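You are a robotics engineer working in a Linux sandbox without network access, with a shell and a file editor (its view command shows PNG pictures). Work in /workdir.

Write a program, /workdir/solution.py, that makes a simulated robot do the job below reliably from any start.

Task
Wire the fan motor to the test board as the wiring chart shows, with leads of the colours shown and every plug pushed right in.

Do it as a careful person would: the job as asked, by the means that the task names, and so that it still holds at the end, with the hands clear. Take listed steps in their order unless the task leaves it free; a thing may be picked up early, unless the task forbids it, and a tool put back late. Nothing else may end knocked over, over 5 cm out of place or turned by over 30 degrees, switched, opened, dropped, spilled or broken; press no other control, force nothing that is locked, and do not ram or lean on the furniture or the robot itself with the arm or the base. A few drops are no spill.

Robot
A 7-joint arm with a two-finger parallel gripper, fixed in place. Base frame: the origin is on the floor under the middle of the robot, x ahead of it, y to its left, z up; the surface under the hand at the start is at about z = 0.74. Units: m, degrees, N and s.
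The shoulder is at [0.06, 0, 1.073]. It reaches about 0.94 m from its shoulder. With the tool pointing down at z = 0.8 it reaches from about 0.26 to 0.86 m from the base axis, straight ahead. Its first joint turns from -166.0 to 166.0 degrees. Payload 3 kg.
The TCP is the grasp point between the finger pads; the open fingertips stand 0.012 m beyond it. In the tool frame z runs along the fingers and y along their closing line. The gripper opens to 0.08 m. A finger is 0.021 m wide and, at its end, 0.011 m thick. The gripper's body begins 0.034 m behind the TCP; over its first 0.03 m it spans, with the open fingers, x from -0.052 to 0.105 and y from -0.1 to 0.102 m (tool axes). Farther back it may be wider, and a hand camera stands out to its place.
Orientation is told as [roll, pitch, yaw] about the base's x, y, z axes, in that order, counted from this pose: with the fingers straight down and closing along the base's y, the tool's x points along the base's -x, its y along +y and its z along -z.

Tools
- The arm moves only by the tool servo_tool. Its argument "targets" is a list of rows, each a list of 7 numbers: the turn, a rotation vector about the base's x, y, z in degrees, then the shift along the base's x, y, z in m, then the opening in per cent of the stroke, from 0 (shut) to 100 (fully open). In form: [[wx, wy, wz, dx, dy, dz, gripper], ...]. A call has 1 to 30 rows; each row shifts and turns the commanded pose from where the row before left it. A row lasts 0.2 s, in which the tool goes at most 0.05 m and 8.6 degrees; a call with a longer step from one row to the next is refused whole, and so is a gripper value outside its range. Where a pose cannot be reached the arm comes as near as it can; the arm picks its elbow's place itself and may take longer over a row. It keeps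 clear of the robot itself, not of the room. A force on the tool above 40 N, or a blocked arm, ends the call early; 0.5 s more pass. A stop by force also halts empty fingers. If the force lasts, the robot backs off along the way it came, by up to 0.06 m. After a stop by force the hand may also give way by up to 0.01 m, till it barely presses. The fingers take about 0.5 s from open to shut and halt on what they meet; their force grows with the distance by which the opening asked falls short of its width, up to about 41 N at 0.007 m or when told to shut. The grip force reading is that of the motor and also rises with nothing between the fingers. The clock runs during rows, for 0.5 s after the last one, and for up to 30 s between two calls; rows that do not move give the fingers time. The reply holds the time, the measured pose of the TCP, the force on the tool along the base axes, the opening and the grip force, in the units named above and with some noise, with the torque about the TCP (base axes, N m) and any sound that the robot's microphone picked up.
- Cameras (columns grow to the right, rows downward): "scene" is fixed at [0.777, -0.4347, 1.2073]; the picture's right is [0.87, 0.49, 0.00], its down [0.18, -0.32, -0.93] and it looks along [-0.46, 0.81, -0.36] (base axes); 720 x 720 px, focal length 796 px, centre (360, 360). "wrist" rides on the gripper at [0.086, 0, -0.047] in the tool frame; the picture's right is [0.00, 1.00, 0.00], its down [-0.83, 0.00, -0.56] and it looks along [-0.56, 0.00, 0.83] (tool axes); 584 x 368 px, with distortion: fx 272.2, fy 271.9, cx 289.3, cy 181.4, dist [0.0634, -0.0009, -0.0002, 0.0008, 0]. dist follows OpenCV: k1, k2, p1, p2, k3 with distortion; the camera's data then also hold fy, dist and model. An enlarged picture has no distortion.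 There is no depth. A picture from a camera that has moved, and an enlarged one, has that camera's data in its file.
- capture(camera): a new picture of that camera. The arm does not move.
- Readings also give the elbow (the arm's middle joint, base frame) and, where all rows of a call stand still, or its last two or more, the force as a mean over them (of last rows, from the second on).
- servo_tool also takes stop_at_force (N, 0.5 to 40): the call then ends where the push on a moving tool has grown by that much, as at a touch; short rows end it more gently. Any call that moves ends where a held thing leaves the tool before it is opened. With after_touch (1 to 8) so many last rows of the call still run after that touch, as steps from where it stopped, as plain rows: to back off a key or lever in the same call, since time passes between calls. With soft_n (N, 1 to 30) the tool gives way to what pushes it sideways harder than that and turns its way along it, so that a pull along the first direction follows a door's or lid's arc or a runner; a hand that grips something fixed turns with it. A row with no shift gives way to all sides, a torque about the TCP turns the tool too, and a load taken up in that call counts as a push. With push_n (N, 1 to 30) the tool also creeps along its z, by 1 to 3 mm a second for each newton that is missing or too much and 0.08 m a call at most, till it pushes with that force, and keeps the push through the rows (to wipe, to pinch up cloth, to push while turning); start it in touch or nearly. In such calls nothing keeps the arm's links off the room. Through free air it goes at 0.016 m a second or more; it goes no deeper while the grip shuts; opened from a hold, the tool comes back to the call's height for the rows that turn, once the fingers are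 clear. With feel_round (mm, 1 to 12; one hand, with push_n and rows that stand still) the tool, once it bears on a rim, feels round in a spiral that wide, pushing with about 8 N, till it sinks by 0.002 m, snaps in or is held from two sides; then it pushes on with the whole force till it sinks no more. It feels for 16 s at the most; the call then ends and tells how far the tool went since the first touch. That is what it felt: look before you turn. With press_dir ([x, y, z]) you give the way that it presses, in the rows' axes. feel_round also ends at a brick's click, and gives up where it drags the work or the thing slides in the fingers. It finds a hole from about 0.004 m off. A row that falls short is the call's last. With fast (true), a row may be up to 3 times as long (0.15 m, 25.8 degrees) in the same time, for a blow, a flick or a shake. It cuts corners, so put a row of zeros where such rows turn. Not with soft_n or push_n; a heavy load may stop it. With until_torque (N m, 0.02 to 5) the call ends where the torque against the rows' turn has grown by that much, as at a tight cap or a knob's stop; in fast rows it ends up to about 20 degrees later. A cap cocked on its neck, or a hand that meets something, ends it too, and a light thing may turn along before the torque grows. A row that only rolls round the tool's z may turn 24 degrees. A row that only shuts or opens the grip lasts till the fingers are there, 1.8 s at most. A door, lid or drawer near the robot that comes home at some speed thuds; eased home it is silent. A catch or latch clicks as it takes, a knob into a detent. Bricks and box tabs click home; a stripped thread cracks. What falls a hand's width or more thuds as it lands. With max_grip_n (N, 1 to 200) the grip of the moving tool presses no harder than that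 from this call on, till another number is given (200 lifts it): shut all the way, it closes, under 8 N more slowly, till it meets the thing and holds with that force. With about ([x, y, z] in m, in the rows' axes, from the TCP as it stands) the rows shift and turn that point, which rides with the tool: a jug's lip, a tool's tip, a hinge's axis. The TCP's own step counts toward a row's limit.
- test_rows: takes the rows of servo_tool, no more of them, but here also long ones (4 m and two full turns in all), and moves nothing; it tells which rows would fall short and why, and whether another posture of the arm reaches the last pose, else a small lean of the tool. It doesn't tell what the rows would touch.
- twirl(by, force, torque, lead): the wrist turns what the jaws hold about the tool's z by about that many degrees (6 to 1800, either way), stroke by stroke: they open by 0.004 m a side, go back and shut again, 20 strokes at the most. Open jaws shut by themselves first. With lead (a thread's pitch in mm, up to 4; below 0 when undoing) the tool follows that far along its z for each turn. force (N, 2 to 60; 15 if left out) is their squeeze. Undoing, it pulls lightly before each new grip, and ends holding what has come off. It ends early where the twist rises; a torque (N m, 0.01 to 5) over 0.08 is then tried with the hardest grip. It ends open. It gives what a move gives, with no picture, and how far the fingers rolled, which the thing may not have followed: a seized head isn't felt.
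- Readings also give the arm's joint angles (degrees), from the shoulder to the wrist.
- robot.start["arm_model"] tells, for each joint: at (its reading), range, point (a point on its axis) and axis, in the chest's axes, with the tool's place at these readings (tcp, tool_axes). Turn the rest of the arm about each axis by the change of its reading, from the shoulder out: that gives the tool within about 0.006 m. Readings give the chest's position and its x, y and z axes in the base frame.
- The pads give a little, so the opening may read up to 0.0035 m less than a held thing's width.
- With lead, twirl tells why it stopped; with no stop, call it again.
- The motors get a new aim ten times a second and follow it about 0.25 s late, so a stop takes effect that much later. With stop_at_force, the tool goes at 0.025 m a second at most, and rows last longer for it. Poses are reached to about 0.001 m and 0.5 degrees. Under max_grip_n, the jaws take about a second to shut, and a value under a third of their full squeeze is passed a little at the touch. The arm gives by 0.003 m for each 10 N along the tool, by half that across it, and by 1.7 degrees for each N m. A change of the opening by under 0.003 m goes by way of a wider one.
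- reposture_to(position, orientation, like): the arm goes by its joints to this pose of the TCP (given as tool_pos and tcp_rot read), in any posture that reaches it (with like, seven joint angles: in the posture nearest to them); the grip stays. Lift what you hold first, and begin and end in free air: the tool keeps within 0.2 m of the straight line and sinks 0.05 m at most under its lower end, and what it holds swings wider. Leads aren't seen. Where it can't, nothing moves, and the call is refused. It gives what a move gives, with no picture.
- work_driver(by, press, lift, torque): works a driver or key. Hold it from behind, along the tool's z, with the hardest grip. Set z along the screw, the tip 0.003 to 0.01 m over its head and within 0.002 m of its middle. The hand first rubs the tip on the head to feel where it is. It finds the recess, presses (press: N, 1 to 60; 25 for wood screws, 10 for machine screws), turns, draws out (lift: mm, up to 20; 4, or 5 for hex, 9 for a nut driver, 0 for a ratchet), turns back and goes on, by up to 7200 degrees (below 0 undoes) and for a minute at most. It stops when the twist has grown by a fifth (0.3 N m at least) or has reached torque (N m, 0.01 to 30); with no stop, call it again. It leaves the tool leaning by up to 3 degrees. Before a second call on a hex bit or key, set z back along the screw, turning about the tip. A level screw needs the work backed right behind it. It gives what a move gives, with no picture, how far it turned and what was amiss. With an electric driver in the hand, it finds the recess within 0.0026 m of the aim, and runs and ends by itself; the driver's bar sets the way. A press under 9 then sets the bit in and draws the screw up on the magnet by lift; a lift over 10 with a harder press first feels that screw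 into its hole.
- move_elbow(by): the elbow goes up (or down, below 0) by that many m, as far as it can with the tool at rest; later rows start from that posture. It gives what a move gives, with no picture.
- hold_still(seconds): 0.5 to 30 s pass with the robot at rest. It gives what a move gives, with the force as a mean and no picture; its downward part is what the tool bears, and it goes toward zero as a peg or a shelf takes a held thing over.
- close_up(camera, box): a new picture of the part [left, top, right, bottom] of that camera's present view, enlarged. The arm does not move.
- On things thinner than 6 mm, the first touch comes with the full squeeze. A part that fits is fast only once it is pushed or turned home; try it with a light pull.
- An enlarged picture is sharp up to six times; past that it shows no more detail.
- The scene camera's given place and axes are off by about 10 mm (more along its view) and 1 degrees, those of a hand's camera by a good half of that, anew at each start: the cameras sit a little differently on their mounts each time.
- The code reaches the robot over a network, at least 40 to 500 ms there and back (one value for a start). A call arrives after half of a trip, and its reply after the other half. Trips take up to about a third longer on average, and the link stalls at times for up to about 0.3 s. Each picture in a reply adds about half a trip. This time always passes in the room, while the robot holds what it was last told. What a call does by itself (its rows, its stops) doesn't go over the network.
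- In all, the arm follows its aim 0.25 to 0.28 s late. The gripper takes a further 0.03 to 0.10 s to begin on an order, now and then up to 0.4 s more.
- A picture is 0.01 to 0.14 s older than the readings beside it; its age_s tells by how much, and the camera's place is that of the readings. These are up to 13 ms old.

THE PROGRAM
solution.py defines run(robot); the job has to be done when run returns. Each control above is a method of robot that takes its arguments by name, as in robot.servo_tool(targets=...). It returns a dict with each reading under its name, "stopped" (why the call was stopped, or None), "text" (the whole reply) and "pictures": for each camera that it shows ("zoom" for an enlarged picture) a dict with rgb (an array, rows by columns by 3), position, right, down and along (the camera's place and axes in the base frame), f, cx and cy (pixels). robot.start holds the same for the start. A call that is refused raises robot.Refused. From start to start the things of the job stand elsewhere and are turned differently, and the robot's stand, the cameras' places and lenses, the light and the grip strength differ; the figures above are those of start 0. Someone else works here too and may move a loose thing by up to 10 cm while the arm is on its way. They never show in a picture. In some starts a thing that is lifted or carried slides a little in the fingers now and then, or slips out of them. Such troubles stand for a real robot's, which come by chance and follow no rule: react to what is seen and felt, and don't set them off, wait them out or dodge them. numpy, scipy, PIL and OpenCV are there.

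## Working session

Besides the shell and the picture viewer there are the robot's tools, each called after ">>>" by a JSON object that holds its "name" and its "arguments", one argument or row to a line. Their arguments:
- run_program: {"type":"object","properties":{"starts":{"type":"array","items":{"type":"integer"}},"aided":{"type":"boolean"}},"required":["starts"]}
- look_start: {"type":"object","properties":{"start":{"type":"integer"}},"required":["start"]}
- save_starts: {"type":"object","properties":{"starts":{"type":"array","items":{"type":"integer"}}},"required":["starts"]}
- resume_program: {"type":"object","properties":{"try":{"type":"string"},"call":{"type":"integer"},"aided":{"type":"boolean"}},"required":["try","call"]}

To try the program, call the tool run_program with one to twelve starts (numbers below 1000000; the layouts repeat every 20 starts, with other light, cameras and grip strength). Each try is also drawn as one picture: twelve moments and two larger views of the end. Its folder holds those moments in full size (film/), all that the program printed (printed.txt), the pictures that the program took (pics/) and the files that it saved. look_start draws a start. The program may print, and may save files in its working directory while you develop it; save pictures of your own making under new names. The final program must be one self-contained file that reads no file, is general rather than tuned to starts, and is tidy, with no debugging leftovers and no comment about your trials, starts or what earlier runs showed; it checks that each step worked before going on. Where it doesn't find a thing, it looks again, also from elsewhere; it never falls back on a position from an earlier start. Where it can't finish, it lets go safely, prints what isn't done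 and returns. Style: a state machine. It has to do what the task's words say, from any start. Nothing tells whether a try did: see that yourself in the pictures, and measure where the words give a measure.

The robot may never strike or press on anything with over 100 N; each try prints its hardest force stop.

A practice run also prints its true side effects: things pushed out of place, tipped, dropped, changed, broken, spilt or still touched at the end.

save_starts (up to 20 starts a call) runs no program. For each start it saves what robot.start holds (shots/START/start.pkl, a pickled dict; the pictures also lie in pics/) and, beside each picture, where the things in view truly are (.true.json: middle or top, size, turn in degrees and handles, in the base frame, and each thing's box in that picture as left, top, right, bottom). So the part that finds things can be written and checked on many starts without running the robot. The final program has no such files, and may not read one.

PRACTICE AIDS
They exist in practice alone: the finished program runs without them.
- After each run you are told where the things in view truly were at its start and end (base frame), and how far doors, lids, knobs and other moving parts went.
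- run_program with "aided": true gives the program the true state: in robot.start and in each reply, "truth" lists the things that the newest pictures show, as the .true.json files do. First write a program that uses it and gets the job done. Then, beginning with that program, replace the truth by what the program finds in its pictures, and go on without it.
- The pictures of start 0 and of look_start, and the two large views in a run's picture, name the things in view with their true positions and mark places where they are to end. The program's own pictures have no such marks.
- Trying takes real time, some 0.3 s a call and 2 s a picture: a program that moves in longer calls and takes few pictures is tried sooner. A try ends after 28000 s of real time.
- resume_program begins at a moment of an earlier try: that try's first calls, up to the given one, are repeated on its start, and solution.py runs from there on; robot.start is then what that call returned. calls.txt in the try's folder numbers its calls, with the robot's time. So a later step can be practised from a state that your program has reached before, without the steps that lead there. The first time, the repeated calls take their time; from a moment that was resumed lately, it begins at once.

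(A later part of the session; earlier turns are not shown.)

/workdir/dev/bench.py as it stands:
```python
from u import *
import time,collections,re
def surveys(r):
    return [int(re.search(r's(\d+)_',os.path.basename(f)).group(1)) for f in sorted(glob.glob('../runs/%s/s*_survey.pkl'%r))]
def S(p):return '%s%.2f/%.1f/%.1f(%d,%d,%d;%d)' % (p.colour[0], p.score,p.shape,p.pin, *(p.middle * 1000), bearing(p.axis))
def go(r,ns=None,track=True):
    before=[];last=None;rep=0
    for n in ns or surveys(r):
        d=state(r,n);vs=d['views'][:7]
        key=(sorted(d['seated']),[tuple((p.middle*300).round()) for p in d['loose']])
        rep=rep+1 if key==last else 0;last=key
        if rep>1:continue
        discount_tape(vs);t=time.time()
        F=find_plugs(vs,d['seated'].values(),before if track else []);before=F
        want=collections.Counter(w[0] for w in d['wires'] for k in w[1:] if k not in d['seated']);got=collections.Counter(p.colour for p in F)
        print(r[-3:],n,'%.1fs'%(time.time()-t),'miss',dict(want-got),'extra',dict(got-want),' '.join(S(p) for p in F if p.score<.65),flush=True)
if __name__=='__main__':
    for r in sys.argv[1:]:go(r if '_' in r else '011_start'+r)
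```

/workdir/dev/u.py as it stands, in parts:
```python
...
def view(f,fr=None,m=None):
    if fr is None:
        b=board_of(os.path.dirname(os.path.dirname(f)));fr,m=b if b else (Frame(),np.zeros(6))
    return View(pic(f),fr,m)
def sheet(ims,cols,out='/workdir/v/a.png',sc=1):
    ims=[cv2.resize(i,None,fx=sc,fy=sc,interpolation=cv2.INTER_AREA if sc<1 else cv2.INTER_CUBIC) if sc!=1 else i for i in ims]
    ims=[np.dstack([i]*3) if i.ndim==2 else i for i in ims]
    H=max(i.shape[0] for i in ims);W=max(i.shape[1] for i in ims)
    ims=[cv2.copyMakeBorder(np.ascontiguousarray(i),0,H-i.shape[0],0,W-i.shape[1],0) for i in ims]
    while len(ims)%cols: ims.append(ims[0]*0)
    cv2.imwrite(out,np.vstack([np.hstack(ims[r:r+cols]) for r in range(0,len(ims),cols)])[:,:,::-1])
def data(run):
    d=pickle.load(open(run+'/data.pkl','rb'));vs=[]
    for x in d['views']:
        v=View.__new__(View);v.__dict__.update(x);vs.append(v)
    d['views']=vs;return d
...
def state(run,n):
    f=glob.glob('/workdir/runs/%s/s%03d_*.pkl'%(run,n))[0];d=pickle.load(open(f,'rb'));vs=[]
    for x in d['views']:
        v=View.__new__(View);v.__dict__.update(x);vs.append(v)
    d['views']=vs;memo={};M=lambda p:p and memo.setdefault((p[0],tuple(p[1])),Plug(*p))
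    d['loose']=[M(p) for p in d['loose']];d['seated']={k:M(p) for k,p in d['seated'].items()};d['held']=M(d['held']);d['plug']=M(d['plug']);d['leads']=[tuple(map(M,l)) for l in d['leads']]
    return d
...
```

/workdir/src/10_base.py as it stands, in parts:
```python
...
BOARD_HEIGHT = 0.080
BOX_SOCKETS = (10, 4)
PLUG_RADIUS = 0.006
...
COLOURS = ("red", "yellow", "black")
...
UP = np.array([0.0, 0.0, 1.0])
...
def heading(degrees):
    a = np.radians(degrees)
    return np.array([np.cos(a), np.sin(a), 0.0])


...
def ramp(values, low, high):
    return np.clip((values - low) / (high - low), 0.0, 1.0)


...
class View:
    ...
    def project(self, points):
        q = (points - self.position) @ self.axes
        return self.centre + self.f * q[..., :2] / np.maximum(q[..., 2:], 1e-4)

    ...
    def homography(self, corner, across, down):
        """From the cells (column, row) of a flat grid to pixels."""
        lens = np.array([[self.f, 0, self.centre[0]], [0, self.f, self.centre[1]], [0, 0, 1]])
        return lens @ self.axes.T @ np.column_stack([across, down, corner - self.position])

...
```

View /workdir/v/a.png

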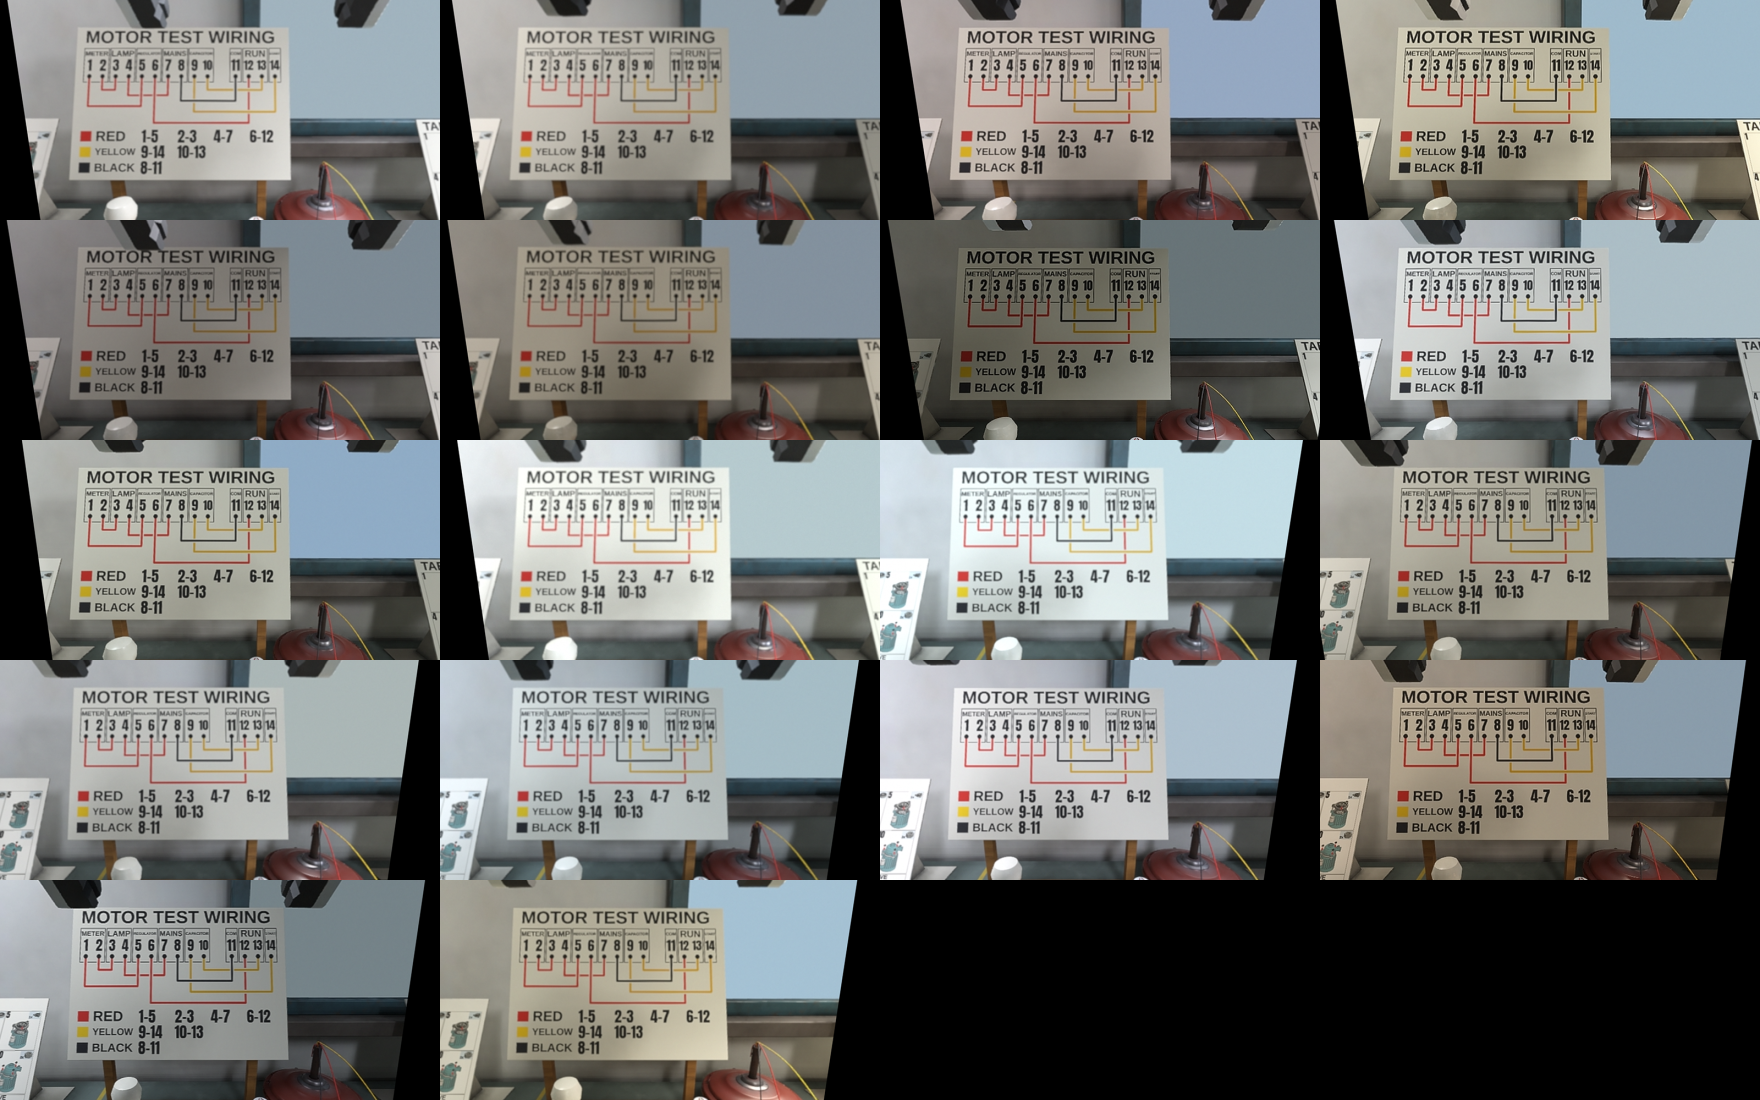

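```bash
cd /workdir; cat > src/25_chart.py <<'E'
# ---------------------------------------------------------------- the chart

Wire = collections.namedtuple("Wire", "colour ends")


def chart_inks(view):
    """The space behind the board seen square on, a millimetre to the cell: its red, yellow and black ink."""
    up = Rotation.from_euler("y", CHART_LEAN, degrees=True).apply(UP)
    grid = view.homography(np.array([0.23, 0.12, 0.48]), 0.001 * heading(-90), -0.001 * up)
    flat = cv2.warpPerspective(view.rgb, grid, (680, 360), flags=cv2.INTER_CUBIC | cv2.WARP_INVERSE_MAP) + 1.0
    flat = cv2.GaussianBlur(flat, (0, 0), 0.7)
    paper = cv2.GaussianBlur(cv2.morphologyEx(flat, cv2.MORPH_CLOSE, np.ones((17, 17))), (0, 0), 2)
    r, g, b = np.moveaxis(1 - flat / paper, 2, 0)
    return np.stack([g - r, b - g, r - (b - r).clip(0)])


def chart_dots(black):
    """The row of dots, one to a socket, from which the chart's lines hang."""
    down, across = np.mgrid[-9:10, -9:10]
    horseshoe = (np.abs(np.hypot(down, across) - 7.5) < 0.7) & (down < 4)
    spots = cv2.GaussianBlur(black, (0, 0), 1.8) - cv2.dilate(black, horseshoe.astype(np.uint8))
    peaks = np.argwhere((spots > 0.15) & (spots == ndimage.maximum_filter(spots, 11)))
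    peaks = peaks[np.argsort(peaks[:, 1])]
    for (top, left), slope in itertools.product(peaks, (0.0, -0.02, 0.02)):
        row = peaks[(np.abs(peaks[:, 0] - top - slope * (peaks[:, 1] - left)) < 3.5) & (peaks[:, 1] >= left)]
        row = row[:sum(BOX_SOCKETS)]
        if len(row) == sum(BOX_SOCKETS):
            gaps = np.delete(np.diff(row[:, 1]), BOX_SOCKETS[0] - 1)
            if np.ptp(gaps) < 0.25 * gaps.mean():
                return row
    return None


def read_wires(view):
    """The wires that the chart draws as coloured brackets between its dots, or None if it is not made out."""
    inks = chart_inks(view)
    dots = chart_dots(inks[2])
    if dots is None:
        return None
    slope, top = np.polyfit(dots[:, 1], dots[:, 0], 1)
    depths, columns = np.mgrid[:150, :inks.shape[2]]
    brackets = []
    for colour, ink in zip(COLOURS, inks):
        ink = ramp(ndimage.map_coordinates(ink, [top + slope * columns + depths, columns], order=1), 0.1, 0.25)
        upright, level = ndimage.maximum_filter(ink, (1, 5)), ndimage.maximum_filter(ink, (3, 1))
        for (first, a), (second, b) in itertools.combinations(enumerate(dots[:, 1], 1), 2):
            scores = [min(upright[8:depth, [a, b]].mean(0).min(), level[depth, a + 3:b - 2].mean())
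                      - 0.4 * upright[depth + 6:depth + 12, [a, b]].mean(0).max()
                      - 0.4 * max(level[depth, a - 11:a - 5].mean(), level[depth, b + 6:b + 12].mean())
                      for depth in range(14, 136)]
            brackets.append((max(scores), Wire(colour, (first, second))))
    wires = []
    for score, wire in sorted(brackets, reverse=True):
        if score > 0.5 and not any(set(wire.ends) & set(other.ends) for other in wires):
            wires.append(wire)
    read_wires.dbg = [round(float(s), 2) for s, w in sorted(brackets, reverse=True)[:9]]
    return sorted(wires) if 2 * len(wires) == len(dots) else None


E
sed -i 's/^BOX_SOCKETS = (10, 4)/BOX_SOCKETS = (10, 4)\nCHART_LEAN = 20.0/' src/10_base.py
dev/r <<'E'
from bench import *
T=sorted(Wire(c,(a,b)) for c,a,b in [("red", 1, 5), ("red", 2, 3), ("red", 4, 7), ("red", 6, 12), ("yellow", 9, 14),("yellow", 10, 13), ("black", 8, 11)])
V=[(r,v) for r in range(100,110) for v in state('011_start%d'%r,2)['views']]
for f in sorted(glob.glob('../runs/00[78]_start*/data.pkl')):V.append((f[8:19],data(os.path.dirname(f))['views'][-1]))
for r,v in V:
    read_wires.dbg=None;t=time.time();w=read_wires(v);print(r,w==T,w is None,read_wires.dbg and read_wires.dbg[6:8],'%.1f'%(time.time()-t),end=' | ')
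E
```

```text
100 True False [0.74, 0.7] 1.4 | 100 True False [0.71, 0.66] 1.4 | 101 True False [0.65, 0.64] 1.5 | 101 True False [0.71, 0.66] 1.4 | 102 True False [0.81, 0.73] 1.5 | 102 True False [0.81, 0.72] 1.3 | 103 True False [0.82, 0.74] 1.4 | 103 True False [0.82, 0.73] 1.3 | 104 True False [0.79, 0.71] 1.3 | 104 True False [0.84, 0.74] 1.3 | 105 True False [0.69, 0.67] 1.5 | 105 True False [0.66, 0.66] 1.4 | 106 True False [0.84, 0.76] 1.4 | 106 True False [0.84, 0.77] 1.4 | 107 True False [0.82, 0.73] 1.4 | 107 True False [0.81, 0.73] 1.3 | 108 True False [0.81, 0.73] 1.4 | 108 True False [0.82, 0.72] 1.4 | 109 False True [0.65, 0.65] 1.3 | 109 True False [0.67, 0.65] 1.4 | 007_start0/ True False [0.82, 0.74] 1.4 | 007_start1/ True False [0.81, 0.73] 1.4 | 007_start11 True False [0.82, 0.75] 1.3 | 007_start2/ True False [0.76, 0.72] 1.4 | 007_start3/ True False [0.75, 0.67] 1.4 | 007_start5/ True False [0.83, 0.71] 1.3 | 007_start6/ True False [0.82, 0.73] 1.3 | 007_start7/ True False [0.81, 0.73] 1.4 | 007_start8/ True False [0.83, 0.73] 1.4 | 007_start9/ True False [0.82, 0.74] 1.4 | 008_start10 True False [0.81, 0.75] 1.4 | 008_start12 True False [0.77, 0.66] 1.4 | 008_start13 True False [0.82, 0.72] 1.2 | 008_start14 True False [0.79, 0.7] 1.1 | 008_start15 True False [0.78, 0.66] 1.0 | 008_start16 True False [0.8, 0.69] 1.0 | 008_start17 True False [0.84, 0.74] 1.2 | 008_start18 True False [0.8, 0.73] 1.1 | 008_start19 True False [0.8, 0.73] 1.2 | 008_start4/ True False [0.81, 0.71] 1.3 | 008_start5/ True False [0.84, 0.73] 1.2 | 008_start8/ True False [0.82, 0.73] 1.3 | 
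```

```bash
cd /workdir; sed -i 's/read_wires.dbg = .*/read_wires.dbg = [(round(float(s), 2), w.ends) for s, w in sorted(brackets, reverse=True)[3:11]]/' src/25_chart.py; dev/r <<'E'
from bench import *
ims=[]
for r in (109,105,106):
    v=state('011_start%d'%r,2)['views'][0];read_wires(v);print(read_wires.dbg)
    ims.append((ramp(np.moveaxis(chart_inks(v),0,2),0.05,.3)*255).astype(np.uint8)[50:250,60:540])
sheet(ims,2,sc=1.8)
E
```

```text
[(0.91, (4, 7)), (0.75, (6, 12)), (0.71, (3, 7)), (0.65, (1, 7)), (0.65, (5, 12)), (0.59, (1, 12)), (0.58, (9, 14)), (0.56, (2, 7))]
[(0.84, (4, 7)), (0.8, (6, 12)), (0.7, (10, 13)), (0.69, (9, 14)), (0.67, (5, 12)), (0.66, (3, 7)), (0.65, (1, 7)), (0.59, (1, 12))]
[(0.98, (4, 7)), (0.93, (10, 13)), (0.88, (9, 14)), (0.84, (6, 12)), (0.76, (3, 7)), (0.68, (1, 7)), (0.68, (5, 12)), (0.61, (2, 7))]
```

View /workdir/v/a.png

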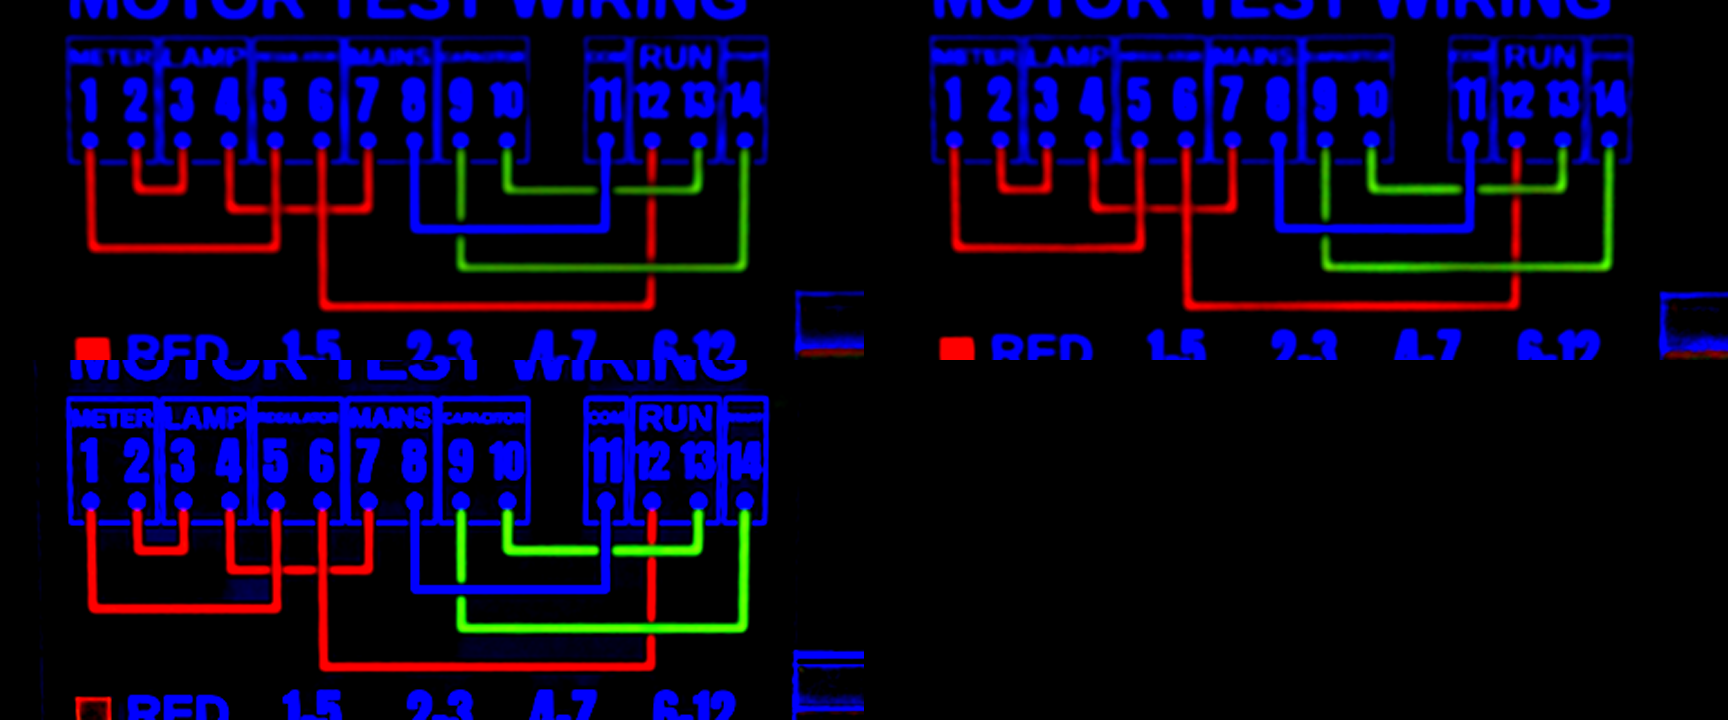

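```bash
cd /workdir; python3 - <<'E'
s=open('src/25_chart.py').read()
s=s.replace("np.stack([g - r, b - g, r - (b - r).clip(0)])","np.stack([g - r, 1.6 * (b - g), r - (b - r).clip(0)])")
a=s.index("def read_wires");s=s[:a]+'''def bracket_score(ink, left, right):
    """How well some bracket, down from two columns and across between them, lies in the ink."""
    upright = ndimage.maximum_filter(ink, (1, 5))[:, [left, right]]
    scores = []
    for depth, level in enumerate(ndimage.maximum_filter(ink, (3, 1))[16:-12], 16):
        if level[left:right].mean() > 0.5:
            drawn = (*upright[8:depth].mean(0), *upright[depth - 7:depth].mean(0), level[left:right].mean(),
                     level[left:left + 10].mean(), level[right - 10:right].mean())
            beyond = (*upright[depth + 6:depth + 12].mean(0), level[left - 12:left - 6].mean(),
                      level[right + 6:right + 12].mean())
            scores.append(min(drawn) - 0.5 * max(beyond))
    return max(scores, default=0.0)


def read_wires(view):
    """The wires that the chart draws as coloured brackets between its dots, or None if it is not made out."""
    inks = chart_inks(view)
    dots = chart_dots(inks[2])
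    if dots is None:
        return None
    slope, top = np.polyfit(dots[:, 1], dots[:, 0], 1)
    depths, columns = np.mgrid[:150, :inks.shape[2]]
    brackets = []
    for colour, ink in zip(COLOURS, inks):
        ink = ramp(ndimage.map_coordinates(ink, [top + slope * columns + depths, columns], order=1), 0.1, 0.25)
        for (first, left), (second, right) in itertools.combinations(enumerate(dots[:, 1], 1), 2):
            brackets.append((bracket_score(ink, left, right), Wire(colour, (first, second))))
    wires = []
    for score, wire in sorted(brackets, reverse=True):
        if score > 0.5 and not any(set(wire.ends) & set(other.ends) for other in wires):
            wires.append(wire)
    read_wires.dbg = [round(float(s), 2) for s, w in sorted(brackets, reverse=True)[6:8]]
    return sorted(wires) if 2 * len(wires) == len(dots) else None


'''
open('src/25_chart.py','w').write(s)
E
dev/r <<'E'
from bench import *
T=sorted(Wire(c,(a,b)) for c,a,b in [("red", 1, 5), ("red", 2, 3), ("red", 4, 7), ("red", 6, 12), ("yellow", 9, 14),("yellow", 10, 13), ("black", 8, 11)])
V=[(r,v) for r in range(100,110) for v in state('011_start%d'%r,2)['views']]
for f in sorted(glob.glob('../runs/00[78]_start*/data.pkl')):V.append((f[8:19],data(os.path.dirname(f))['views'][-1]))
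o=[];t=time.time()
for r,v in V:
    read_wires.dbg=None;w=read_wires(v);o.append((w==T,*read_wires.dbg))
o=np.array(o);print(o.min(0),o.max(0),(time.time()-t)/len(o))
v=V[0][1];print(v.project(np.array([[.2,.03,.45],[.2,-.39,.45],[.13,.03,.165],[.13,-.39,.165],[.16,-.18,.33]])))
E
sed -i '/read_wires.dbg/d' src/25_chart.py
```

```text
[1.   0.74 0.23] [1.   0.84 0.48] 0.6733978475843158
[[437.8731 270.3093]
 [167.6135 268.0341]
 [454.1278  72.4737]
 [156.3297  71.4138]
 [303.545  190.2115]]
```

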